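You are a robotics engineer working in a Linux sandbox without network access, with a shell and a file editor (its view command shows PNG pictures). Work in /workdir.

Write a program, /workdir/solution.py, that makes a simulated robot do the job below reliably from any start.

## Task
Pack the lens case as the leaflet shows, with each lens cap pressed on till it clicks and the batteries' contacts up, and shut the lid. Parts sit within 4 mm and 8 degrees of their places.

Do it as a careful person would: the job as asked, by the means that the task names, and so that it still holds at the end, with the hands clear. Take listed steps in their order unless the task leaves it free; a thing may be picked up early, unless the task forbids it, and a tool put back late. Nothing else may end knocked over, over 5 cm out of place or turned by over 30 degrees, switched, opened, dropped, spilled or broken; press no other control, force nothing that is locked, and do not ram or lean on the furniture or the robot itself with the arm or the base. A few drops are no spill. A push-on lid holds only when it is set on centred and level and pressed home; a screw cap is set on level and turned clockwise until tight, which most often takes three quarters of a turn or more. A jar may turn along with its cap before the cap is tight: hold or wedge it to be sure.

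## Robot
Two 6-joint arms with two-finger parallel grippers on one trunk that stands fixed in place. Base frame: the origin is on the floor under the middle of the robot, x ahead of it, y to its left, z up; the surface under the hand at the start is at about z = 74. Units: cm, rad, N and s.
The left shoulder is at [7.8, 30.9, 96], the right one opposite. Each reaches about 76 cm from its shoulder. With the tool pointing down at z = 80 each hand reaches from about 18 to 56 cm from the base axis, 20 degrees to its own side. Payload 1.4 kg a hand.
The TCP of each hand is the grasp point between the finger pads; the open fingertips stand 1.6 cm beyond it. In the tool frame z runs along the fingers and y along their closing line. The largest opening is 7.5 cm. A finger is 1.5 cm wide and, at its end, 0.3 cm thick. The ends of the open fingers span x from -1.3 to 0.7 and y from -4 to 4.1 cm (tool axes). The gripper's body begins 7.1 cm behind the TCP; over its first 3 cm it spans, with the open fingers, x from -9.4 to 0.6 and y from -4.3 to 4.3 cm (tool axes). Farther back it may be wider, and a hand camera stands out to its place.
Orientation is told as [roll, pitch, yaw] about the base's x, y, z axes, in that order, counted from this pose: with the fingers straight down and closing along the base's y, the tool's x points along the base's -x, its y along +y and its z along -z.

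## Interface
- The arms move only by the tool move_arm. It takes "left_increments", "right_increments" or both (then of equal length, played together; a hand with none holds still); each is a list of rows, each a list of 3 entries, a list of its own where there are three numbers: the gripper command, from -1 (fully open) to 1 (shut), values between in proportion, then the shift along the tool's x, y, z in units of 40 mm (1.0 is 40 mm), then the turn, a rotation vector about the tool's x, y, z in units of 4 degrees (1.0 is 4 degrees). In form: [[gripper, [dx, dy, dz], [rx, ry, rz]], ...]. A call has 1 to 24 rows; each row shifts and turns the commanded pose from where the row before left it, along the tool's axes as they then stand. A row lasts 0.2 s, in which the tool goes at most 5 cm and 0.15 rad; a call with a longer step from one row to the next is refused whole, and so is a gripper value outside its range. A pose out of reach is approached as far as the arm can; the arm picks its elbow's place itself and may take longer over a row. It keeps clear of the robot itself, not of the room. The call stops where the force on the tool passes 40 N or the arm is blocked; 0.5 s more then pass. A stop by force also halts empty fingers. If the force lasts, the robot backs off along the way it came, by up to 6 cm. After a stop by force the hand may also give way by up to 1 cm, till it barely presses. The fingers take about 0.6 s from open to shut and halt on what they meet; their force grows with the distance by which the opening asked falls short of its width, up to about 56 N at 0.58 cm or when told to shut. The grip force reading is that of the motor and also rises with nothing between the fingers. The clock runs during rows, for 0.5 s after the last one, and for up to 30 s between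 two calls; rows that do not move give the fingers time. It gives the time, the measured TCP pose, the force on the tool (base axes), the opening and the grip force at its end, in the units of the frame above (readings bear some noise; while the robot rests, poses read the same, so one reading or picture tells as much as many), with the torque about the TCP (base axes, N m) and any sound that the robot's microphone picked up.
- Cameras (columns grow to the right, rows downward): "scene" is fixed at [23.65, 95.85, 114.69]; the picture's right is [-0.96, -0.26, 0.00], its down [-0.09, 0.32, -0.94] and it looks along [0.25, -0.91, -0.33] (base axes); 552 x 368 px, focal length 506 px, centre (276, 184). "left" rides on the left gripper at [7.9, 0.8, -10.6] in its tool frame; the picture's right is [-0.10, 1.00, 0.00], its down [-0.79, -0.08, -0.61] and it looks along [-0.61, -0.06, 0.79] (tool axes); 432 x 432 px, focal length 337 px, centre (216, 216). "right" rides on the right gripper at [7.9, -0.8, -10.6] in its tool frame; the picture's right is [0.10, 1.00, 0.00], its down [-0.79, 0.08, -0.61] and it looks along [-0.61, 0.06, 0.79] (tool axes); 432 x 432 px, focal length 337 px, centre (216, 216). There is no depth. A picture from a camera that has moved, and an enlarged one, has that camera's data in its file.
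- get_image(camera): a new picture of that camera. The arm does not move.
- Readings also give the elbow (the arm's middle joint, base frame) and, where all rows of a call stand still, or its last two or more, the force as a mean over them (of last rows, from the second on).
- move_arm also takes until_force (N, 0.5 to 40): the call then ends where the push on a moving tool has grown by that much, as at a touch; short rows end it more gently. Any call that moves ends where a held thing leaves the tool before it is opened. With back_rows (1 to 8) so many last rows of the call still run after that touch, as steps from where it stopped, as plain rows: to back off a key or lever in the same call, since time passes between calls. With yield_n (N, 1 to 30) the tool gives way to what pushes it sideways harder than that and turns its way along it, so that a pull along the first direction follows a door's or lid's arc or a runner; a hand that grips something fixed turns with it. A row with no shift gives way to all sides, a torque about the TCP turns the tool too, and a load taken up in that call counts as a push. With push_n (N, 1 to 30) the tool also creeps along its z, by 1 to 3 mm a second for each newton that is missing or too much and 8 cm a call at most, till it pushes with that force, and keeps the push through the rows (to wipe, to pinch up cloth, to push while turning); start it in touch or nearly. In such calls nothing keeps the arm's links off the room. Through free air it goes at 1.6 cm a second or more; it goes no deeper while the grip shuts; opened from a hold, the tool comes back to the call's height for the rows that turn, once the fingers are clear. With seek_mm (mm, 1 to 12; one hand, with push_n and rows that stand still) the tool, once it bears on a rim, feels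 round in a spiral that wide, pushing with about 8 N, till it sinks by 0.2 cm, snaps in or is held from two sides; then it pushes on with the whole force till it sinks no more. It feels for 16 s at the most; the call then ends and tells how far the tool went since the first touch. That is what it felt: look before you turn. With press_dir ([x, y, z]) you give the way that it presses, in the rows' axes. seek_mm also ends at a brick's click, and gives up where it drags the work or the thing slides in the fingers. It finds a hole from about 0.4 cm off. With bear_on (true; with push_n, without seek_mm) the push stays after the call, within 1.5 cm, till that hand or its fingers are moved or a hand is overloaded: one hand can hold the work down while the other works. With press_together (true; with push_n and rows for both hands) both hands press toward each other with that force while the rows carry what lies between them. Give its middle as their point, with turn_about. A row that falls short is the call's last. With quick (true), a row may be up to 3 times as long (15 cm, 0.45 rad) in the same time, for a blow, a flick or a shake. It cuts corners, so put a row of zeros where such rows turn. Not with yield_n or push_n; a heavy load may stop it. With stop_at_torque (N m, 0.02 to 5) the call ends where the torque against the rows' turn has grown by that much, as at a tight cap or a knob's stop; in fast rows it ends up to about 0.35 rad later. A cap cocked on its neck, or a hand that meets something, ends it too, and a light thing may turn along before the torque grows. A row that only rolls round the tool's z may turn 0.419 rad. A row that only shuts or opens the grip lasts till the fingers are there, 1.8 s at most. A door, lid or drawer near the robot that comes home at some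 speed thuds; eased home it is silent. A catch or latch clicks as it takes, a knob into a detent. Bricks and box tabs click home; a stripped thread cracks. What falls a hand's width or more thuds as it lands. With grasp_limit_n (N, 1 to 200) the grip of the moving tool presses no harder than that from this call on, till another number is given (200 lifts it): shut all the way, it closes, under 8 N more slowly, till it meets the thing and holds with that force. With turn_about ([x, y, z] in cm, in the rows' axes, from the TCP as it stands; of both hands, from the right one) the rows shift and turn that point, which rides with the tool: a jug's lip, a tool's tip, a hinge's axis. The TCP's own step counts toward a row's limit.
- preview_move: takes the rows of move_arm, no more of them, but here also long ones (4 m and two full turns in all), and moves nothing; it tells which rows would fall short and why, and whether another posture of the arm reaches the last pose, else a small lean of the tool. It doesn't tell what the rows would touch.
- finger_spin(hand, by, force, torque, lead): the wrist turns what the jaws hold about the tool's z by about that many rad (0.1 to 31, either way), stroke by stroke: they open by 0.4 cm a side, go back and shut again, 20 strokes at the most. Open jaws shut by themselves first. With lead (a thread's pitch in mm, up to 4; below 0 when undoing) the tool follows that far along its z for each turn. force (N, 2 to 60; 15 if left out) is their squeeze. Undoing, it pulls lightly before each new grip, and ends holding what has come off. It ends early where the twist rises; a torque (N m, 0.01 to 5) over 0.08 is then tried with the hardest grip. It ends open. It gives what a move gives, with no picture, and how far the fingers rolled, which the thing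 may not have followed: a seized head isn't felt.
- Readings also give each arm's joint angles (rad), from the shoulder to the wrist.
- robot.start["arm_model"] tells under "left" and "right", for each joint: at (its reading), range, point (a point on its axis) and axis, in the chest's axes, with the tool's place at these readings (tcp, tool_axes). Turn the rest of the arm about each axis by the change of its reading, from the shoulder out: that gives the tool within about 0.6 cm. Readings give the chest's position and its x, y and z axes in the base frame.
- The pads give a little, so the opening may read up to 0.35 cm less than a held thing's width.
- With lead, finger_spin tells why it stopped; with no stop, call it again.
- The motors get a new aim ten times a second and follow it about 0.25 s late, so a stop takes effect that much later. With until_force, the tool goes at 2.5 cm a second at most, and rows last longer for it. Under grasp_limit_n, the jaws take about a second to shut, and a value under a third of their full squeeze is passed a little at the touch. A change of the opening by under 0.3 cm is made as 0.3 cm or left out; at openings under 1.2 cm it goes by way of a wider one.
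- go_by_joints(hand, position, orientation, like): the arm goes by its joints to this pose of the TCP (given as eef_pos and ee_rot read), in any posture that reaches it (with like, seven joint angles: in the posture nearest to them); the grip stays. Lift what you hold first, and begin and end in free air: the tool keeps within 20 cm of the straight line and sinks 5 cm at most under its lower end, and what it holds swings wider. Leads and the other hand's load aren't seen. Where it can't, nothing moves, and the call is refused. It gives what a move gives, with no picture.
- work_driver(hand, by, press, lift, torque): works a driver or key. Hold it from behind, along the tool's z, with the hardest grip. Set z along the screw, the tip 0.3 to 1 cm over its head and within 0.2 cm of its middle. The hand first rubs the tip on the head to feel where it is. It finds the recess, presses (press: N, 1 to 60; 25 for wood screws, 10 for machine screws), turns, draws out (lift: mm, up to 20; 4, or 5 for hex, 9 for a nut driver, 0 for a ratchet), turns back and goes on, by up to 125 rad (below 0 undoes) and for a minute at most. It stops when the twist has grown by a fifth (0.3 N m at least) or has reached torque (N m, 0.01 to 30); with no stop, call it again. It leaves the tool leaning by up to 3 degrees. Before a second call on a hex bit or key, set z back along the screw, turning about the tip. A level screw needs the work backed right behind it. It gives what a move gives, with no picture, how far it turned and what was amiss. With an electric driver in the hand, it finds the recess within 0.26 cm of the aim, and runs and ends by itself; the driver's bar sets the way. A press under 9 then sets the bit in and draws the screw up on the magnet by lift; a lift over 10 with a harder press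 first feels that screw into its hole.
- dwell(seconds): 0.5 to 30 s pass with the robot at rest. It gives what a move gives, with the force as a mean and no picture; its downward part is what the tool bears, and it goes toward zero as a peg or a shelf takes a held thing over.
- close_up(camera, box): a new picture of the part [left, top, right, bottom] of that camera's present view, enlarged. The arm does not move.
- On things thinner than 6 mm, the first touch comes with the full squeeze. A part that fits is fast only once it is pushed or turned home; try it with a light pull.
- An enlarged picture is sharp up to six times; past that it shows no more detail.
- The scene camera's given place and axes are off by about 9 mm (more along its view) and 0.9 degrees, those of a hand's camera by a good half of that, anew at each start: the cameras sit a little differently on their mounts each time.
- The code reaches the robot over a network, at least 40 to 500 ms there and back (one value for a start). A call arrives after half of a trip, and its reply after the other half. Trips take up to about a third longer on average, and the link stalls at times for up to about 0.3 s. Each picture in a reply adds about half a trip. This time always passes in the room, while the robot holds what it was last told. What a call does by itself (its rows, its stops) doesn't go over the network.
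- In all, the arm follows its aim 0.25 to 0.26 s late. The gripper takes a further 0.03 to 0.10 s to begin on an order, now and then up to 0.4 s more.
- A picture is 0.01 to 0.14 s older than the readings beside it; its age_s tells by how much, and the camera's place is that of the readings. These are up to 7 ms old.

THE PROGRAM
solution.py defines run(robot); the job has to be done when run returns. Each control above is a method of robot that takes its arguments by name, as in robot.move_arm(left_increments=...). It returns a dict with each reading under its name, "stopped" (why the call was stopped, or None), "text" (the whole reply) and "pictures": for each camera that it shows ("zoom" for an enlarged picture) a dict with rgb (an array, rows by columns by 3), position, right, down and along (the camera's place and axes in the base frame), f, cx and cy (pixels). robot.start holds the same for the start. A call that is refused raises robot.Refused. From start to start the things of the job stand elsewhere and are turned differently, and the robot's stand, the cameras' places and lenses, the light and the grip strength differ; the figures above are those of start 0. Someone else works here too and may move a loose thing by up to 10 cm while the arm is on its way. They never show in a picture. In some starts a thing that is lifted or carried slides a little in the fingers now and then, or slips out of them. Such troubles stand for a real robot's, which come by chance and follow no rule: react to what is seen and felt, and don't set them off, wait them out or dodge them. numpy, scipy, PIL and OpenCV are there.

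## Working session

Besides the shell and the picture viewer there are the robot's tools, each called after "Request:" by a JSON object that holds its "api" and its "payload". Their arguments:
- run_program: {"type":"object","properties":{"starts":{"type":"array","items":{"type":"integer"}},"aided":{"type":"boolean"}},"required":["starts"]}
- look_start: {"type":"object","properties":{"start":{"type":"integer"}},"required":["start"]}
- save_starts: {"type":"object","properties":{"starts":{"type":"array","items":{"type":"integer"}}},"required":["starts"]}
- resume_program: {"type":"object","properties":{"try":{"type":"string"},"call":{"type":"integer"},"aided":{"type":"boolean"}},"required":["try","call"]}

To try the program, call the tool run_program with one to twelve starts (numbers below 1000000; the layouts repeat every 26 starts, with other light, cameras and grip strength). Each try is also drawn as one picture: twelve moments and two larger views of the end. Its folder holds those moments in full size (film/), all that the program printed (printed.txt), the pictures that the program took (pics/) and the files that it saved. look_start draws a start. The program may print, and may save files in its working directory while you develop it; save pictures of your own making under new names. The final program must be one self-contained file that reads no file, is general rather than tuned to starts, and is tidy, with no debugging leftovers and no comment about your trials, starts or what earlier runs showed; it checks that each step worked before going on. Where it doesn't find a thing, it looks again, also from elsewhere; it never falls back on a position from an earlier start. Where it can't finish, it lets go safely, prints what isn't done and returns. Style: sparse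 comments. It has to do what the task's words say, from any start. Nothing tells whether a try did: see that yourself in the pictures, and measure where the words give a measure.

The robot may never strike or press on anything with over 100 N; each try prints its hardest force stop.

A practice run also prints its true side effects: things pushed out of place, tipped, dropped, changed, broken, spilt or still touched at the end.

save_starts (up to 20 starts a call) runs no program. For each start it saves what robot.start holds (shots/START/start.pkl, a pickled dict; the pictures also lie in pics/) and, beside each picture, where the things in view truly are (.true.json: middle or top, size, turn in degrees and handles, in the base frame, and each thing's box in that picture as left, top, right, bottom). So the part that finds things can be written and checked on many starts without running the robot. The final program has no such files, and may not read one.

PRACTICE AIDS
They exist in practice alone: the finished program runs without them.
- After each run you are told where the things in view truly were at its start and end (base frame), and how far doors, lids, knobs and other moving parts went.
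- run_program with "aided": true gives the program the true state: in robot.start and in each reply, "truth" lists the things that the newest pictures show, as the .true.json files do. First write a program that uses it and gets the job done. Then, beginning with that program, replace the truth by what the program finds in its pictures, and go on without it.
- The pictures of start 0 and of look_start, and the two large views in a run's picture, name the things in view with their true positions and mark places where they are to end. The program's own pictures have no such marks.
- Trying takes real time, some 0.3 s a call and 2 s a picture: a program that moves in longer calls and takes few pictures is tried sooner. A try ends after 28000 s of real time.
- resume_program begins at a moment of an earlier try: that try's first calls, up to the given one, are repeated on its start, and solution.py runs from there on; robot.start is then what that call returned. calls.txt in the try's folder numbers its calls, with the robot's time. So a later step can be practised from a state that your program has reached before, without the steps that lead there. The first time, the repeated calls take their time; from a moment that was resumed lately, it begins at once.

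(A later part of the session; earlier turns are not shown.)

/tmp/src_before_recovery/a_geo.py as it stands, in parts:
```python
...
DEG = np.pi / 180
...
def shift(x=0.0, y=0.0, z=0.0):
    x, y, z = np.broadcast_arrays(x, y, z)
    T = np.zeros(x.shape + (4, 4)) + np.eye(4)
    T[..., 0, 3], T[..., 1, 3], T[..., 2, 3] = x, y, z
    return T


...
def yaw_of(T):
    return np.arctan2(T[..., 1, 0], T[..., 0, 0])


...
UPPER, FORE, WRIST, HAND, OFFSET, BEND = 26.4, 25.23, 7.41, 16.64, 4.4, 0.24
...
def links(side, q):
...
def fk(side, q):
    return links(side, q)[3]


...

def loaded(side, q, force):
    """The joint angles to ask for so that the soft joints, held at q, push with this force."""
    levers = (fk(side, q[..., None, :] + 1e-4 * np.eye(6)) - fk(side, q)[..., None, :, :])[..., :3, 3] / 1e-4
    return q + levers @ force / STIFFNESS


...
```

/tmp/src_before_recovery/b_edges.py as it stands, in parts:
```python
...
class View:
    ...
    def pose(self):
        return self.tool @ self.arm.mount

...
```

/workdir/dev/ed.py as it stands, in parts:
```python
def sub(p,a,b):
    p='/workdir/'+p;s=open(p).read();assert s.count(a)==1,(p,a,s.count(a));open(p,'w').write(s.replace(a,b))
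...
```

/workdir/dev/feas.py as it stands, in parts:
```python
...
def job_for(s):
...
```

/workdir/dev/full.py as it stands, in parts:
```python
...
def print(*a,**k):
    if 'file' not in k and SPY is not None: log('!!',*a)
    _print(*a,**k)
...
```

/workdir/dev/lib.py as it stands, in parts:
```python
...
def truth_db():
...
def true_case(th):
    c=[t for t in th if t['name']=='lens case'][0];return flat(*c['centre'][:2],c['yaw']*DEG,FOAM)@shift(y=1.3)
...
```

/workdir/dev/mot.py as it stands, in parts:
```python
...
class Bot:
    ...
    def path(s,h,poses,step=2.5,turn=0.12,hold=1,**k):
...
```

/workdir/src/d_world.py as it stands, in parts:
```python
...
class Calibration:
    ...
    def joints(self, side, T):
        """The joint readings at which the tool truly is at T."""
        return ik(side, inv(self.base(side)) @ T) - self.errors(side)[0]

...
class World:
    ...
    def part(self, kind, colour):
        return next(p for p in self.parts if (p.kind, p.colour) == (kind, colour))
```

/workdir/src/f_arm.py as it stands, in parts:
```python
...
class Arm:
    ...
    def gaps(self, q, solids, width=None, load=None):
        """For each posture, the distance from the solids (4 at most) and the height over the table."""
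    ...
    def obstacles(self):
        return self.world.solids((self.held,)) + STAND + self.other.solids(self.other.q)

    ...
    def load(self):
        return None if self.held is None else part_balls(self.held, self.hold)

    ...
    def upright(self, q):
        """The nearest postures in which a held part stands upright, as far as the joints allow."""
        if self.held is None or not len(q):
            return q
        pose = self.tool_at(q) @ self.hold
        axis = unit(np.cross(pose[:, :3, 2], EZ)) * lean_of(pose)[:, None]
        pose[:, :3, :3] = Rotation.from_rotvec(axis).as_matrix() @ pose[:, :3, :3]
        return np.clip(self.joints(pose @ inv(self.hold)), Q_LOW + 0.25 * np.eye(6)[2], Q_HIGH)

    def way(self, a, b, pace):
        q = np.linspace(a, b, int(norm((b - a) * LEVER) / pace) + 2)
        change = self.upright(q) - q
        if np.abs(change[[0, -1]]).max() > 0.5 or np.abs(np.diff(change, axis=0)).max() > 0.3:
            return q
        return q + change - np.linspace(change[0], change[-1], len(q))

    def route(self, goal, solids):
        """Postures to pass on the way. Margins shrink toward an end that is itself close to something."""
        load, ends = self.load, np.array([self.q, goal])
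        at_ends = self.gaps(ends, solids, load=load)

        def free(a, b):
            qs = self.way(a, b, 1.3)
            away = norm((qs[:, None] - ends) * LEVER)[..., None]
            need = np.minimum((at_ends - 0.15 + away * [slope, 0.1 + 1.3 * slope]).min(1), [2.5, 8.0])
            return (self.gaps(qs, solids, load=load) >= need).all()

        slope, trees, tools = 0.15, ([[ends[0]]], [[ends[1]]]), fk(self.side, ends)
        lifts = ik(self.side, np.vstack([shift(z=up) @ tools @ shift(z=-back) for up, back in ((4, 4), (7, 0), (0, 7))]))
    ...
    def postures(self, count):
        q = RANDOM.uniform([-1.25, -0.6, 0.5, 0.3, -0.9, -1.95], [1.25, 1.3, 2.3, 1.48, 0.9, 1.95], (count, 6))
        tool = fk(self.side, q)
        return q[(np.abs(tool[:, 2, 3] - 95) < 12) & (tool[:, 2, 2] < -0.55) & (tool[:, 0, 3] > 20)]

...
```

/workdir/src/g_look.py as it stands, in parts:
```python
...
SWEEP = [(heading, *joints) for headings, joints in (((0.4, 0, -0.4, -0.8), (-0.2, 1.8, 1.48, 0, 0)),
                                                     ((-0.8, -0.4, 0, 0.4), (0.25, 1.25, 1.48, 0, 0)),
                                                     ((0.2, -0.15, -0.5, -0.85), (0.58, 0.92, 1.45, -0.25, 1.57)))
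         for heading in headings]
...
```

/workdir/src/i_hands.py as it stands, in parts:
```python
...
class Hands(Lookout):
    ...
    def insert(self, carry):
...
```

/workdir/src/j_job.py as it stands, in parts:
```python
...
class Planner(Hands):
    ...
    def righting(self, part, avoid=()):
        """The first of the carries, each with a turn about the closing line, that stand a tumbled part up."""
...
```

```bash
cd /workdir; ls runs/038*/ | head -30; tail -25 runs/038*/log.txt; cat dev/dbg.py; grep -n "" runs/038*/trace.txt | sed -n '195,215p' | cut -c1-330
```

```text
calls.txt
dbg
film
film.png
log.txt
pics
printed.txt
solution.py
trace.txt
truth.jsonl
views
[145 302s]   refitT (0.8, 37, ([40.3, 3.9, 76.8], 90)) was ([40.3, 3.8, 76.8], 90) TRUE [([40.3, 3.8, 76.8], 90)]
[145 302s] MOVE red cap left tilt 0 0 lean 90 90 cost 9.7 from [41.02  4.03] err 0.79 aside [29.57 14.36]
[150 316s]   refitT (1.0, 62, ([40.1, 3.8, 76.9], 90)) was ([40.3, 3.9, 76.7], 90) TRUE [([40.3, 3.8, 76.8], 90)]
[157 326s]   hold s1.00 n41 w5.37 shift [0.01 0.01 0.17] turn [0.   0.36 0.13]
[159 333s]   hold s1.00 n41 w5.37 shift [0.05 0.01 0.12] turn [-0.01  0.19  0.02]
[165 343s]   refitT (0.95, 59, ([29.7, 15.2, 76.9], 90)) was ([29.6, 15.1, 76.8], 90) TRUE [([29.9, 15.1, 76.8], 90)]
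[165 343s] MOVE red cap right tilt 55 35 lean 90 180 cost 4.7 from [29.64 14.47] err 0.71 aside [ 32.66 -43.9 ]
[170 358s]   refitT (0.72, 53, ([29.6, 15.3, 76.9], 90)) was ([29.7, 15.2, 76.8], 90) TRUE [([29.9, 15.1, 76.8], 90)]
[176 367s]   hold s1.00 n72 w5.37 shift [ 0.2  -0.01 -0.01] turn [-0.01  1.39 -0.  ]
[180 381s]   hold s0.99 n71 w5.37 shift [ 0.2   0.   -0.02] turn [-0.    0.07 -0.  ]
[186 392s]   refitT (0.91, 91, ([32.6, -43.7, 75.0], 180)) was ([32.6, -43.7, 74.7], 180) TRUE [([32.4, -43.5, 74.7], 180)]
[186 392s] === FIND [([32.4, -43.5, 74.7], 180)]
[186 392s]   search True [('red cap', 'none')] leaflet True
[188 395s]   sightings red cap [([32.6, -43.7, 74.6], 0), ([32.8, -43.7, 75.9], 158)] TRUE [([32.4, -43.5, 74.7], 180)]
[193 409s]   totals [np.float64(0.5)]
[193 409s]   make_out True ([32.6, -43.6, 74.7], 180) tumbled True TRUE [([32.4, -43.5, 74.7], 180)]
[193 409s]   search True [] leaflet True
[193 409s] MOVE red cap right tilt 35 55 lean 180 90 cost 18.2 from [ 32.58 -43.61] err 0.2 aside [29.66  8.39]
[196 416s]   refitT (0.93, 89, ([32.6, -43.7, 75.0], 180)) was ([32.6, -43.6, 74.7], 180) TRUE [([32.4, -43.5, 74.7], 180)]
[201 424s]   hold s0.99 n72 w5.37 shift [0.09 0.01 0.09] turn [ 0.24 -0.1   0.17]
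[204 432s] !! the right arm was stopped on its way
[204 432s] RECOVER
[206 433s]   hold s0.99 n72 w5.37 shift [ 0.04 -0.    0.17] turn [0.06 1.5  0.04]
[209 443s] !! Not finished: the right arm was stopped on its way
[209 443s] END cpu 99
# ---- development appendix ----
import json as _json, time as _time, pickle as _pickle, traceback as _tb, os as _os
np.set_printoptions(precision=2,suppress=True,linewidth=200)
class Spy:
    def __init__(s,r): s.r=r;s.start=r.start;s.Refused=r.Refused;s.n=0;s.t=0;s.truth={};s.last=r.start;s.note(r.start)
    def note(s,x):
        s.now=x.get('truth') or getattr(s,'now',[])
        new={}
        if x.get('truth'): print(_json.dumps([s.n,s.t,[{k:t[k] for k in('name','centre','yaw','tilt','foot_top_z','now') if k in t} for t in x['truth']]]),file=open('truth.jsonl','a'))
        for t in x.get('truth') or []: new.setdefault(t['name'],[]).append(t)
        for n,l in new.items():
            s.truth[n]=l+[o for o in s.truth.get(n,[]) if n=='camera battery' and len(l)<2 and norm(np.subtract(o['centre'],l[0]['centre']))>3][:1]
    def __getattr__(s,name):
        def f(**k):
            x=getattr(s.r,name)(**k);s.n+=1;s.t=x.get('t',s.t);s.note(x)
            if 't' in x: s.last=x
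            if name!='get_image' and name!='close_up' and JOB is not None:
                for a in JOB.arms:
                    if a.name+'_increments' in k:
                        c=copy.copy(a);c.read(x);rows=k[a.name+'_increments']
                        print(s.n,round(s.t,1),a.name,len(rows),'at',c.tool[:3,3],'off',fk(a.side,c.q)[:3,3]-a.aim[:3,3],'F',c.force,'w',c.width,{q:v for q,v in k.items() if 'incr' not in q},file=open('trace.txt','a'))
                        if len(k)>1: print('   ',x['text'][:600].replace('\n',' | '),file=open('trace.txt','a'))
            for l in x['text'].splitlines():
                if any(w in l.lower() for w in('sound','heard','click','thud','left the','slip')): log('TEXT',l[:200])
            if x.get('stopped'): log('STOP',x['stopped'][:130])
            if x.get('pictures'): s.pic=list(x['pictures'].values())[0]
            return x
        return f
SPY=None;JOB=None
def log(*a): print(f'[{SPY.n} {SPY.t:.0f}s]',*a,file=open('log.txt','a'))
def tname(t): return {'lens':f'{t.colour}-ringed lens','cap':f'{t.colour} lens cap','battery':'camera battery','rack':'filter rack','filter':f'{t.colour} filter'}[t.kind]
def true_case():
    c=SPY.truth['lens case'][0];return flat(*c['centre'][:2],c['yaw']*DEG,FOAM)@shift(y=1.3)
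def true_poses(t): return [flat(*x['centre'][:2],x['yaw']*DEG,x['foot_top_z'][0]) for x in SPY.truth.get(tname(t),[])]
def true_err(t):
    if t.pose is None: return 'none'
    if not true_poses(t) or 'lens case' not in SPY.truth: return '?'
    G=JOB.world.case@inv(true_case());return round(float(min(norm((G@P)[:2,3]-t.pose[:2,3]) for P in true_poses(t))),2)
_vi=View.__init__
def _v(s,p,a): _vi(s,p,a);s.rgb=np.asarray(p['rgb']);s.n=SPY.n
View.__init__=_v
def snap(v,items,tag):
    im=np.ascontiguousarray((255*(v.rgb/255.)**.7).astype(np.uint8));im[np.isnan(v.log[...,0])&(np.indices(im.shape[:2]).sum(0)%12==0)]=0
    for m,T,idx in items:
        for pts,col in((m.place[m.facing(inv(T)[:3,3])],(255,0,255)),(m.place[idx] if len(idx) else m.place[:0],(0,255,255))):
            uv=v.pixels(apply(T,pts))
            for p in uv[np.isfinite(uv[:,0])]:
                if abs(p).max()<3000: cv2.circle(im,(int((p[0]-.5)*16),int((p[1]-.5)*16)),14,col,-1,16,4)
    cv2.putText(im,f'{v.n} {tag}',(4,424),0,0.5,(255,255,0),1,16);_os.makedirs('dbg',exist_ok=True);cv2.imwrite(f'dbg/{v.n:04d}_{tag.split()[0]}.jpg',im[...,::-1])
_fi=Fit.__init__
def _f(s,view,model,*a,**k): _fi(s,view,model,*a,**k);s.model=model;view.last=s
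Fit.__init__=_f
def traced(cls,name,after):
    old=getattr(cls,name)
    def new(s,*a,**k):
        r=old(s,*a,**k);after(s,r,*a,**k);return r
    setattr(cls,name,new)
def _refit(s,r,view,thing,pose,within):
    f=getattr(view,'last',None);tag=f'refit {thing.name} '+(f'm{r.merit:.2f} s{r.support:.2f} moved {r.world[:3,3]-pose[:3,3]}' if r else 'NONE')
    snap(view,[(f.model,f.pose,f.index)] if f else [],tag);log(' ',tag);dump(view,'refit',part=thing.name,pose=pose,within=within)
traced(World,'refit',_refit)
def save_state(j,fn=None):
    w=j.world;_pickle.dump(dict(x=w.calibration.x,P=w.calibration.P,leaflet=w.leaflet,lid=w.lid,table=w.table,things=[(t.pose,t.seat) for t in w.parts+[w.rack]],extra=[(t.slot,t.tumbled,t.last_pose) for t in w.parts+[w.rack]],truth=SPY.truth,n=SPY.n,
        lens={a.name:a.lens for a in j.arms},grip=[a.grip for a in j.arms],more={k:getattr(j,k,None) for k in('hopeful','peeks')}),open(fn or f'state{SPY.n}.pkl','wb'))
def load_state(cls,robot,fn):
    global SPY,JOB
    S=_pickle.load(open(fn,'rb'));SPY=Spy(robot);SPY.start=dict(robot.start,pictures=S['lens']);SPY.n=S['n'];SPY.truth=S['truth'];JOB=j=cls(SPY);w=j.world
    w.calibration.x,w.calibration.P,w.leaflet,w.lid,w.case_known=S['x'],S['P'],S['leaflet'],S['lid'],True
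    w.table=S.get('table',np.array([[25.,-40],[70,40]]))
    for t,(p,k) in zip(w.parts+[w.rack],S['things']):
        t.pose=p;t.seat=None if k is None or k is False else min(t.seats(),key=lambda a:norm((w.case@a-p)[:2,3])) if k is True else k
    for t,e in zip(w.parts+[w.rack],S.get('extra',[])): t.slot,t.tumbled,t.last_pose=e
    for a,g in zip(j.arms,S['grip']): a.grip=g
    j.__dict__.update(S.get('more',{}))
    return j
def dump(v,tag,**k):
    _os.makedirs('views',exist_ok=True);w=JOB.world
    _pickle.dump(dict(png=cv2.imencode('.jpg',v.rgb,[cv2.IMWRITE_JPEG_QUALITY,97,cv2.IMWRITE_JPEG_SAMPLING_FACTOR,0x111111])[1],f=v.f,centre=v.centre,q=v.q,width=v.width,side=v.arm.side,x=w.calibration.x.copy(),truth=SPY.now,known=SPY.truth,things=[(t.pose,t.seat) for t in w.parts+[w.rack]],extra=[(t.slot,t.tumbled,t.last_pose) for t in w.parts+[w.rack]],leaflet=w.leaflet,lid=w.lid,**k),open(f'views/{v.n:04d}_{tag}.pkl','wb'))
_ch=Hands.check_hold
def _check(s,arm,view=None):
    old=arm.hold;view=view or s.view(arm,arm.held.solid(arm.tool@arm.hold).corners(0.6));r=_ch(s,arm,view);f=view.last;new=arm.hold
    snap(view,[(f.model,f.pose,f.index)],f'hold s{f.support:.2f} n{f.count}');dump(view,'hold',part=arm.held.name,first=arm.first_hold,old=old,new=new)
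    d=to_twist(shift(z=-1.1)@new@inv(arm.first_hold)@shift(z=1.1))
    log(f'  hold s{f.support:.2f} n{f.count} w{arm.width} shift',d[:3],'turn',d[3:]/DEG);return r
Hands.check_hold=_check
_sc=World.see_case
def _see(s,view):
    r=_sc(s,view)
    if s.table is not None: dump(view,'case',case=r)
    return r
World.see_case=_see
```

```bash
cd /workdir; grep -E "^(19[4-9]|20[0-9]) " runs/038*/trace.txt | cut -c1-250; head -c 600 runs/038*/calls.txt; echo; grep -n -A3 -E "^ ?20[2-8]" runs/038*/calls.txt | cut -c1-300 | head -40; cat dev/feas.py | head -40
```

```text
194 413.2 right 1 at [ 30.4  -42.06  87.65] off [-0.01 -0.    0.  ] F [ 0.8 -0.2  0.1] w 7.18 {'grasp_limit_n': 50}
195 416.3 right 12 at [ 32.24 -46.29  82.85] off [ 0.26 -0.01  0.25] F [ 0.7 -0.4  0.5] w 7.18 {}
197 418.5 right 7 at [ 32.36 -44.73  77.62] off [-0.09 -0.11  0.34] F [-0.6  1.3  0.9] w 7.18 {}
198 419.9 right 4 at [ 32.57 -44.39  76.2 ] off [ 0.07 -0.11 -0.04] F [ 0.2 -0.4  0.4] w 7.18 {}
199 422.1 right 6 at [ 32.6  -44.35  76.19] off [ 0.03  0.04 -0.01] F [-0.8  0.4  1.1] w 5.37 {}
200 424.2 right 8 at [ 32.58 -44.17  79.11] off [-0.03  0.17 -0.58] F [-0.4  1.1 -0.4] w 5.37 {}
202 429.9 right 24 at [ 13.7  -26.52 116.51] off [-8.02 -7.42 -1.86] F [-0.1  0.  -1.3] w 5.37 {}
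203 431.0 right 24 at [ 13.8  -26.88 116.5 ] off [-35.7   25.27   8.12] F [ 0.8 -0.8 -1.1] w 5.37 {}
204 432.2 right 24 at [ 13.74 -26.95 116.3 ] off [24.65 40.22  3.1 ] F [ 0.7 -0.2 -1.1] w 5.37 {}
205 433.2 right 2 at [ 13.75 -26.97 116.31] off [-0.01  0.01 -0.  ] F [ 0.  -0.6  1.2] w 5.37 {}
207 435.8 right 24 at [ 13.8  -27.15 116.29] off [28.36 29.14 -7.29] F [0.  0.  0.8] w 5.37 {}
208 441.4 right 24 at [  8.62  -9.76 166.8 ] off [-8.27 21.4  66.99] F [-2.5  0.3 -6.1] w 5.37 {}
209 442.7 right 24 at [  8.81 -10.8  164.38] off [-23.18  -3.7    7.6 ] F [4.6 0.3 2.7] w 5.37 {}
1 1.0 s move_arm
2 2.4 s move_arm
3 4.6 s move_arm
4 7.0 s move_arm
5 7.0 s get_image
6 8.6 s move_arm
7 8.7 s get_image
8 10.3 s move_arm
9 10.3 s get_image
10 12.0 s move_arm
11 12.0 s get_image
12 14.0 s move_arm
13 14.1 s get_image
14 15.9 s move_arm
15 15.9 s get_image
16 17.8 s move_arm
17 17.8 s get_image
18 19.6 s move_arm
19 19.7 s get_image
20 23.5 s move_arm
21 23.6 s get_image
22 25.6 s move_arm
23 25.6 s get_image
24 27.6 s move_arm
25 27.7 s get_image
26 29.7 s move_arm
27 29.8 s get_image
28 35.7 s move_arm
29 36.5 s move_arm
30 38.0 s move_arm
31 38.1 s get_image
32 39.7 s move
202:202 429.9 s move_arm
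203:203 431.0 s move_arm
204:204 432.2 s move_arm
205:205 433.2 s move_arm
206:206 433.2 s close_up
207:207 435.8 s move_arm
208:208 441.4 s move_arm
209-209 442.7 s move_arm
from lib import *
class FakeRobot:
    start={'stopped':None,'text':'','pictures':{h:{'position':np.zeros(3)} for h in ('left','right')}}
    for h,y in(('left',42),('right',-42)): start.update({h+'_ee_rot':[0,0,0],h+'_eef_pos':[25,y,102],h+'_gripper_width':7.5,h+'_ft_force':[0,0,0]})
def job_for(s):
    j=Packer(FakeRobot());w=j.world;th=truth_db()[s];w.calibration.put_case(true_case(th),.1);w.case_known=True
    for t in w.parts+[w.rack]:
        c=[x for x in th if x['name']==tname(t)]
        if t.kind=='battery' and t is w.parts[-1]: c=[x for x in c if norm(np.subtract(x['centre'][:2],c[0]['centre'][:2]))>3]
        if c: t.pose=flat(*c[0]['centre'][:2],c[0]['yaw']*DEG,TABLE+RACK_FLOOR*(t.kind=='filter'))
    for t in w.loose('filter'): t.slot=inv(w.rack.pose)@t.pose
    l=[x for x in th if x['name']=='leaflet']
    if l: w.leaflet=flat(*l[0]['centre'][:2],l[0]['yaw']*DEG)@shift(y=-9.4)
    C=np.vstack([x.corners() for x in w.solids(('lid','leaflet'))])[:,:2];w.table=np.array([C.min(0),C.max(0)]);w.table[0,0]=25 if s in(6,8,9,15,17,18,19,21,23,25) else 30 if s in(3,10,20) else 20
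    for a in j.arms: a.q=a.park.copy()
    return j
if __name__=='__main__':
  for s in map(int,sys.argv[1:]):
    j=job_for(s);w=j.world;t0=time.process_time();take,place=j.troubles(w.case,[])
    miss=[p.name for p in w.parts if p.pose is None]
    print(s,'unknown',miss,'| take',[p.name for p in w.parts if p.pose is not None and not take(p)],'| place',[p.name for p in w.parts[:-1] if not place(p)],'| lid',[round(float(plan_lid(a,w,w.case,w.parts)[0]),1) for a in j.arms],'t%.1f'%(time.process_time()-t0),flush=True)
def job_from(fn):
    j=job_for(0);w=j.world;S=pickle.load(open('/workdir/runs/'+fn,'rb'))
    w.calibration.x,w.calibration.P,w.leaflet,w.lid,w.table=S['x'],S['P'],S['leaflet'],S['lid'],S['table']
    for t,(p,k) in zip(w.parts+[w.rack],S['things']): t.pose,t.seat=p,k
    for t,e in zip(w.parts+[w.rack],S.get('extra',[])): t.slot,t.tumbled,t.last_pose=e
    return j
```

```bash
cd /workdir; cat dev/lib.py | head -50; cat dev/ed.py; cat dev/sim.py; ls runs/038*/views | tail -5
```

```text
import sys,glob,pickle,json,time
sys.path.insert(0,'/workdir/dev')
import numpy as np
from common import sheet,camR,load,loadpic
for _f in sorted(glob.glob('/workdir/src/[a-y]_*.py')): exec(compile(open(_f).read(),_f,'exec'))
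np.set_printoptions(precision=3,suppress=True,linewidth=170)
SIDE={'left':1,'right':-1}
def rq(h,a):
    s=SIDE[h];return np.array([-s*a[0],a[1],a[3],a[4],-s*(a[5]-np.pi/2),-s*a[6]])
class FakeArm:
    def __init__(s,h): s.side=SIDE[h];s.name=h;s.dq=np.zeros(6);s.mount=camera_mount(s.side);s.q=np.zeros(6);s.width=7.5
    def tool_at(s,q): return fk(s.side,q+s.dq)
    def view(s,l):
        s.q=rq(s.name,l['read'][s.name+'_joint angles']);s.width=l['read'][s.name+'_gripper_width'];v=View(l['pic'],s);v.rgb=l['pic']['rgb'];return v
def draw(v,items,k=1,g=0.7):
    im=(255*(v.rgb/255.)**g).astype(np.uint8);im=cv2.resize(im,None,fx=k,fy=k,interpolation=cv2.INTER_CUBIC)
    for m,T,col in items:
        uv=v.pixels(apply(T,m.place[m.facing(inv(T)[:3,3])]))
        for p in uv[np.isfinite(uv[:,0])]:
            if abs(p).max()<3000: cv2.circle(im,(int((p[0]*k-.5)*16),int((p[1]*k-.5)*16)),14,col,-1,16,4)
    return im
def survey_log(s):
    f=glob.glob(f'/workdir/runs/009_start{s}/log.pkl')+glob.glob(f'/workdir/runs/011_start{s}/log.pkl')
    return pickle.load(open(f[0],'rb')) if f else None
def truth_db():
    import os
    if os.path.exists('/workdir/dev/truth.json'): return {int(k):v for k,v in json.load(open('/workdir/dev/truth.json')).items()}
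    D={}
    for s in range(26):
        th={}
        for t in load(s)[1]+[t for l in survey_log(s) or [] for t in l['truth']]: th[(t['name'],round(t['centre'][0]),round(t['centre'][1]))]=t
        D[s]=list(th.values())
    json.dump(D,open('/workdir/dev/truth.json','w'));return D
import copy
class CalArm(FakeArm):
    def __init__(s,h,cal): s.side=SIDE[h];s.name=h;s.cal=cal
    def tool_at(s,q): return s.cal.tool(s.side,q)
    @property
    def mount(s): return s.cal.mount(s.side)
def true_case(th):
    c=[t for t in th if t['name']=='lens case'][0];return flat(*c['centre'][:2],c['yaw']*DEG,FOAM)@shift(y=1.3)
def surveyed(s,verbose=False):
    A=survey_log(s);w=World();V=[];w.F=[]
    for h in('right','left'):
        a=CalArm(h,w.calibration);L=[a.view(l) for l in A if l['cam']==h];m=copy.copy(L[0]);m.log=np.mean([x.log for x in L],0)
        if not w.see_fingers(m): print('no fingers',h)
        for v in L: v.hide_gripper()
        V+=L;w.F.append(m)
    return w,V
def tname(t): return {'lens':f'{t.colour}-ringed lens','cap':f'{t.colour} lens cap','battery':'camera battery','rack':'filter rack','filter':f'{t.colour} filter'}[t.kind]
def sub(p,a,b):
    p='/workdir/'+p;s=open(p).read();assert s.count(a)==1,(p,a,s.count(a));open(p,'w').write(s.replace(a,b))
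def between(p,a,b,new):
    p='/workdir/'+p;s=open(p).read();i=s.index(a);j=s.index(b,i) if b else len(s);open(p,'w').write(s[:i]+new+s[j:])
from feas import *
def simulate(s,draw=False):
    j=job_for(s);w=j.world;t0=time.process_time();out=[]
    if s==22: w.part('cap','white').pose=flat(56.2,1.3)
    c0=w.case
    try:
        for _ in range(40):
            m=j.next_move()
            if m is None: raise Trouble('none')
            if isinstance(m,Drag):
                w.calibration.put_case(m.poses[-1],.1);out.append(f'DRAG({m.arm.name[0]} p{m.pocket[0]:.0f},{m.pocket[1]:.0f} {m.length})')
            elif isinstance(m,Swing):
                w.lid=m.goal+2*DEG*(m.goal==LID_AJAR);out.append(f'LID{m.goal/DEG:.0f}:{m.cost:.1f}')
                if m.goal==0 or m.way is None: break
            else:
                tag=m.part.colour[:1]+m.part.kind[0].upper()+f'{np.degrees(np.arccos(-m.grip[2,2])):.0f}'+m.arm.name[0]
                m.part.slot=None
                if m.seat is None: w.lay(m.part,m.pose);out.append('*'+tag)
                else: m.part.seat=m.seat;out.append(tag+f':{m.cost:.1f}')
    except Trouble as t: out.append('TROUBLE '+str(t))
    print(s,' '.join(out),'| moved',(w.case-c0)[:2,3].round(0),round(wrap(yaw_of(w.case)-yaw_of(c0))/DEG),'t%.0f'%(time.process_time()-t0),flush=True)
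if __name__=='__main__':
    for s in map(int,sys.argv[1:]): simulate(s)
0191_fallzoom.pkl
0193_fallzoom.pkl
0196_refitT.pkl
0201_hold.pkl
0206_hold.pkl
```

```bash
cd /workdir; cat > dev/t.py <<'E'
from feas import *
S=pickle.load(open('/workdir/runs/038_start2/views/0201_hold.pkl','rb'))
j=job_for(2);w=j.world;w.calibration.x=S['x'];w.leaflet=S['leaflet']
for t,(p,k),e in zip(w.parts+[w.rack],S['things'],S['extra']): t.pose,t.seat=p,k;t.slot,t.tumbled,t.last_pose=e
a=j.arms[0];a.q=S['q'];a.width=S['width'];a.held=p=w.part('cap','red');a.hold=S['new']
def out(q):
    q=np.array(q);q[...,0]=0;L=links(-1,q);return np.minimum((L[2]@shift(z=WRIST))[...,0,3],L[3][...,0,3])-6
print(a.q,out(a.q),out(a.park))
for k in range(6):
    a.held=None;c=j.righting(p);a.held=p
    goal=a.joints(shift(z=2.5)@c.pose@c.grip);r=a.route(goal,a.obstacles())
    qs=np.vstack([a.way(x,y,1) for x,y in zip(r,r[1:])])
    print(c.arm.name,c.pose[:2,3],len(r),'min out',out(qs).min().round(1),'max z',fk(-1,qs)[:,2,3].max().round())
E
cd dev; python t.py
```

```text
[-0.822  0.813  1.737  1.007 -0.426  0.809] 28.471586193075943 18.552904562109834
right [28.101 -1.183] 4 min out -5.2 max z 114.0
right [37.865  3.331] 3 min out -1.0 max z 114.0
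right [26.537 -2.954] 3 min out -3.9 max z 118.0
right [27.054  9.726] 7 min out 28.5 max z 142.0
right [37.9    3.256] 3 min out 0.3 max z 105.0
right [26.269 -2.532] 3 min out -8.8 max z 119.0
```

```bash
cd /workdir; cat > /tmp/e.py <<'E'
import sys;sys.path.insert(0,'/workdir/dev')
from ed import *
sub('src/f_arm.py',"if self.held is None or not len(q):","if self.held is None or self.held.tumbled or not len(q):")
sub('src/a_geo.py','''def loaded(side''','''def outreach(q):
    """How far wrist and fingers stand out from the shoulder's upright axis."""
    _, _, wrist, tool = links(0, q * [0, 1, 1, 1, 1, 1])
    return np.minimum((wrist @ shift(z=WRIST))[..., 0, 3], tool[..., 0, 3]) - 6


def loaded(side''')
sub('src/f_arm.py','''        at_ends = self.gaps(ends, solids, load=load)
''','''        at_ends, nearest = self.gaps(ends, solids, load=load), min(outreach(ends).min() - 1, 14)
''')
sub('src/f_arm.py','''            return (self.gaps(qs, solids, load=load) >= need).all()''','''            return outreach(qs).min() > nearest and (self.gaps(qs, solids, load=load) >= need).all()''')
E
python /tmp/e.py; cd dev; python t.py; python - <<'E'
from lib import *
q=np.array(SWEEP);print(outreach(q))
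class A:side=1
q=Arm.postures(A,20000);print(np.percentile(outreach(q),[0,1,5,25,50]))
E
```

```text
[-0.822  0.813  1.737  1.007 -0.426  0.809] 28.471586193075943 18.552904562109834
right [28.101 -1.183] 5 min out 28.5 max z 110.0
right [27.252 -4.323] 6 min out 28.5 max z 114.0
right [26.408 -2.796] 4 min out 27.9 max z 109.0
right [25.444  5.479] 5 min out 28.5 max z 112.0
right [28.983  1.911] 5 min out 28.5 max z 105.0
right [37.335  8.063] 4 min out 28.5 max z 113.0
[18.515 18.515 18.515 18.515 32.079 32.079 32.079 32.079 41.9   41.9   41.9   41.9  ]
[10.365 15.172 18.609 27.778 37.021]
```

```bash
cd /workdir; for d in runs/03[0-6]*; do echo "$d: $(grep -v 'heard: snap' $d/log.txt | grep -E 'TEXT|  lid ' | tail -4 | tr '\n' ' ' | cut -c1-230)"; done
```

```text
runs/031_start8: [269 602s] TEXT stopped in row 6 (right hand): the held thing left the tool; the commanded pose is now the measured one [926 1924s] TEXT heard: thud [929 1932s]   lid 0.0 [-0.0] 
runs/032_start20: [1003 1502s] TEXT heard: thud [1006 1510s]   lid 0.0 [-0.0] 
runs/033_start5: [197 398s] TEXT heard: thud [252 497s] TEXT heard: thud 
runs/034_start13: [135 299s]   lid 62.3 [61.6] [161 356s]   lid 108.0 [108.0] [922 1566s]   lid 61.1 [61.2] [983 1721s]   lid 108.0 [108.0] 
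runs/034_start16: [416 691s] TEXT heard: thud [419 699s]   lid 0.0 [-0.0] 
runs/034_start17: [93 189s]   lid 57.7 [58.4] [121 242s]   lid 108.0 [108.0] [534 934s] TEXT heard: thud [537 939s]   lid 0.0 [-0.0] 
runs/034_start18: [75 151s]   lid 59.8 [61.0] [119 234s]   lid 108.0 [108.0] [521 916s] TEXT heard: thud [525 925s]   lid 0.0 [-0.0] 
runs/034_start19: [81 156s]   lid 63.3 [62.7] [113 215s]   lid 108.0 [108.0] [473 818s] TEXT heard: thud [476 822s]   lid 0.0 [-0.0] 
runs/034_start21: [146 355s]   lid 108.0 [108.0] [466 959s] TEXT stopped in row 5 (right hand): the held thing left the tool; the commanded pose is now the measured one [526 1118s]   lid 61.9 [61.3] [591 1322s]   lid 108.0 [108.0] 
runs/034_start22: [122 266s]   lid 61.2 [61.5] [158 340s]   lid 108.0 [108.0] [509 979s] TEXT heard: thud [512 985s]   lid 0.0 [-0.0] 
runs/034_start9: [96 240s]   lid 59.8 [60.3] [122 298s]   lid 108.0 [108.0] [499 1056s] TEXT heard: thud [502 1063s]   lid 0.0 [-0.0] 
runs/035_start13: 
runs/036_start17: [297 529s] TEXT heard: thud [297 529s] TEXT stopped in row 24 (right hand): the held thing left the tool; the commanded pose is now the measured one grep: runs/035_start13/log.txt: No such file or directory
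```

```bash
cd /workdir; grep -l "leaflet False" runs/*/log.txt; grep -c "leaflet True" runs/*/log.txt | grep -v ":0" | wc -l; cat > dev/t.py <<'E'
from lib import *
D=truth_db()
for s in range(26):
    l=[x for x in D[s] if x['name']=='leaflet'];c=true_case(D[s])
    print(s,[(x['centre'],x['yaw']) for x in l][:1],'case',c[:2,3].round(),round(yaw_of(c)/DEG))
E
cd dev; python t.py; cat rep.sh
```

```text
31
0 [([75.0, 33.9, 87.3], -84.0)] case [36. -3.] -90
1 [([73.7, 35.1, 87.3], -96.0)] case [39. -2.] -91
2 [] case [ 49. -13.] 176
3 [([79.7, 29.1, 87.3], -74.0)] case [51. -6.] -83
4 [([75.6, 30.4, 87.3], -82.0)] case [ 48. -10.] -154
5 [([69.7, 16.3, 87.3], -110.0)] case [36. -8.] -89
6 [([80.8, 39.2, 87.3], -92.0)] case [44.  3.] -89
7 [([74.3, 18.6, 87.3], -100.0)] case [ 36. -11.] -87
8 [([75.4, 42.4, 87.3], -92.0)] case [60.  5.] -5
9 [] case [44. -9.] -174
10 [([83.4, 36.9, 87.3], -82.0)] case [49. -7.] -111
11 [([71.5, 47.4, 87.3], -98.0)] case [38. 14.] -89
12 [([68.5, 21.0, 87.3], -96.0)] case [39. -3.] -92
13 [([73.7, 31.2, 87.3], -102.0)] case [39. -1.] -77
14 [([67.8, 40.8, 87.3], -102.0)] case [35.  5.] -51
15 [([80.9, 35.4, 87.3], -92.0)] case [47.  1.] -34
16 [([73.3, 33.4, 87.3], -76.0)] case [40. -3.] -104
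17 [] case [48.  8.] 13
18 [([72.6, 29.7, 87.3], -92.0)] case [ 45. -10.] 180
19 [] case [40. -2.] -96
20 [([82.3, 38.5, 87.3], -97.0)] case [59. -5.] -17
21 [([76.8, 31.0, 87.3], -93.0)] case [47.  1.] -77
22 [] case [39.  0.] -90
23 [([79.6, 45.4, 87.3], -93.0)] case [64.  5.] 82
24 [([73.9, 39.9, 87.3], -80.0)] case [37. -2.] -84
25 [] case [ 43. -13.] -78
# usage: rep.sh RUNPREFIX : short report
for r in /workdir/runs/$1*; do echo "== $(basename $r) moves $(grep -c MOVE $r/log.txt) retries $(grep -c 'IN False' $r/log.txt) $(tail -1 $r/log.txt)"; grep '!!\|heard: [^s]' $r/log.txt | cut -c1-110 | head -${2:-8}; done
```

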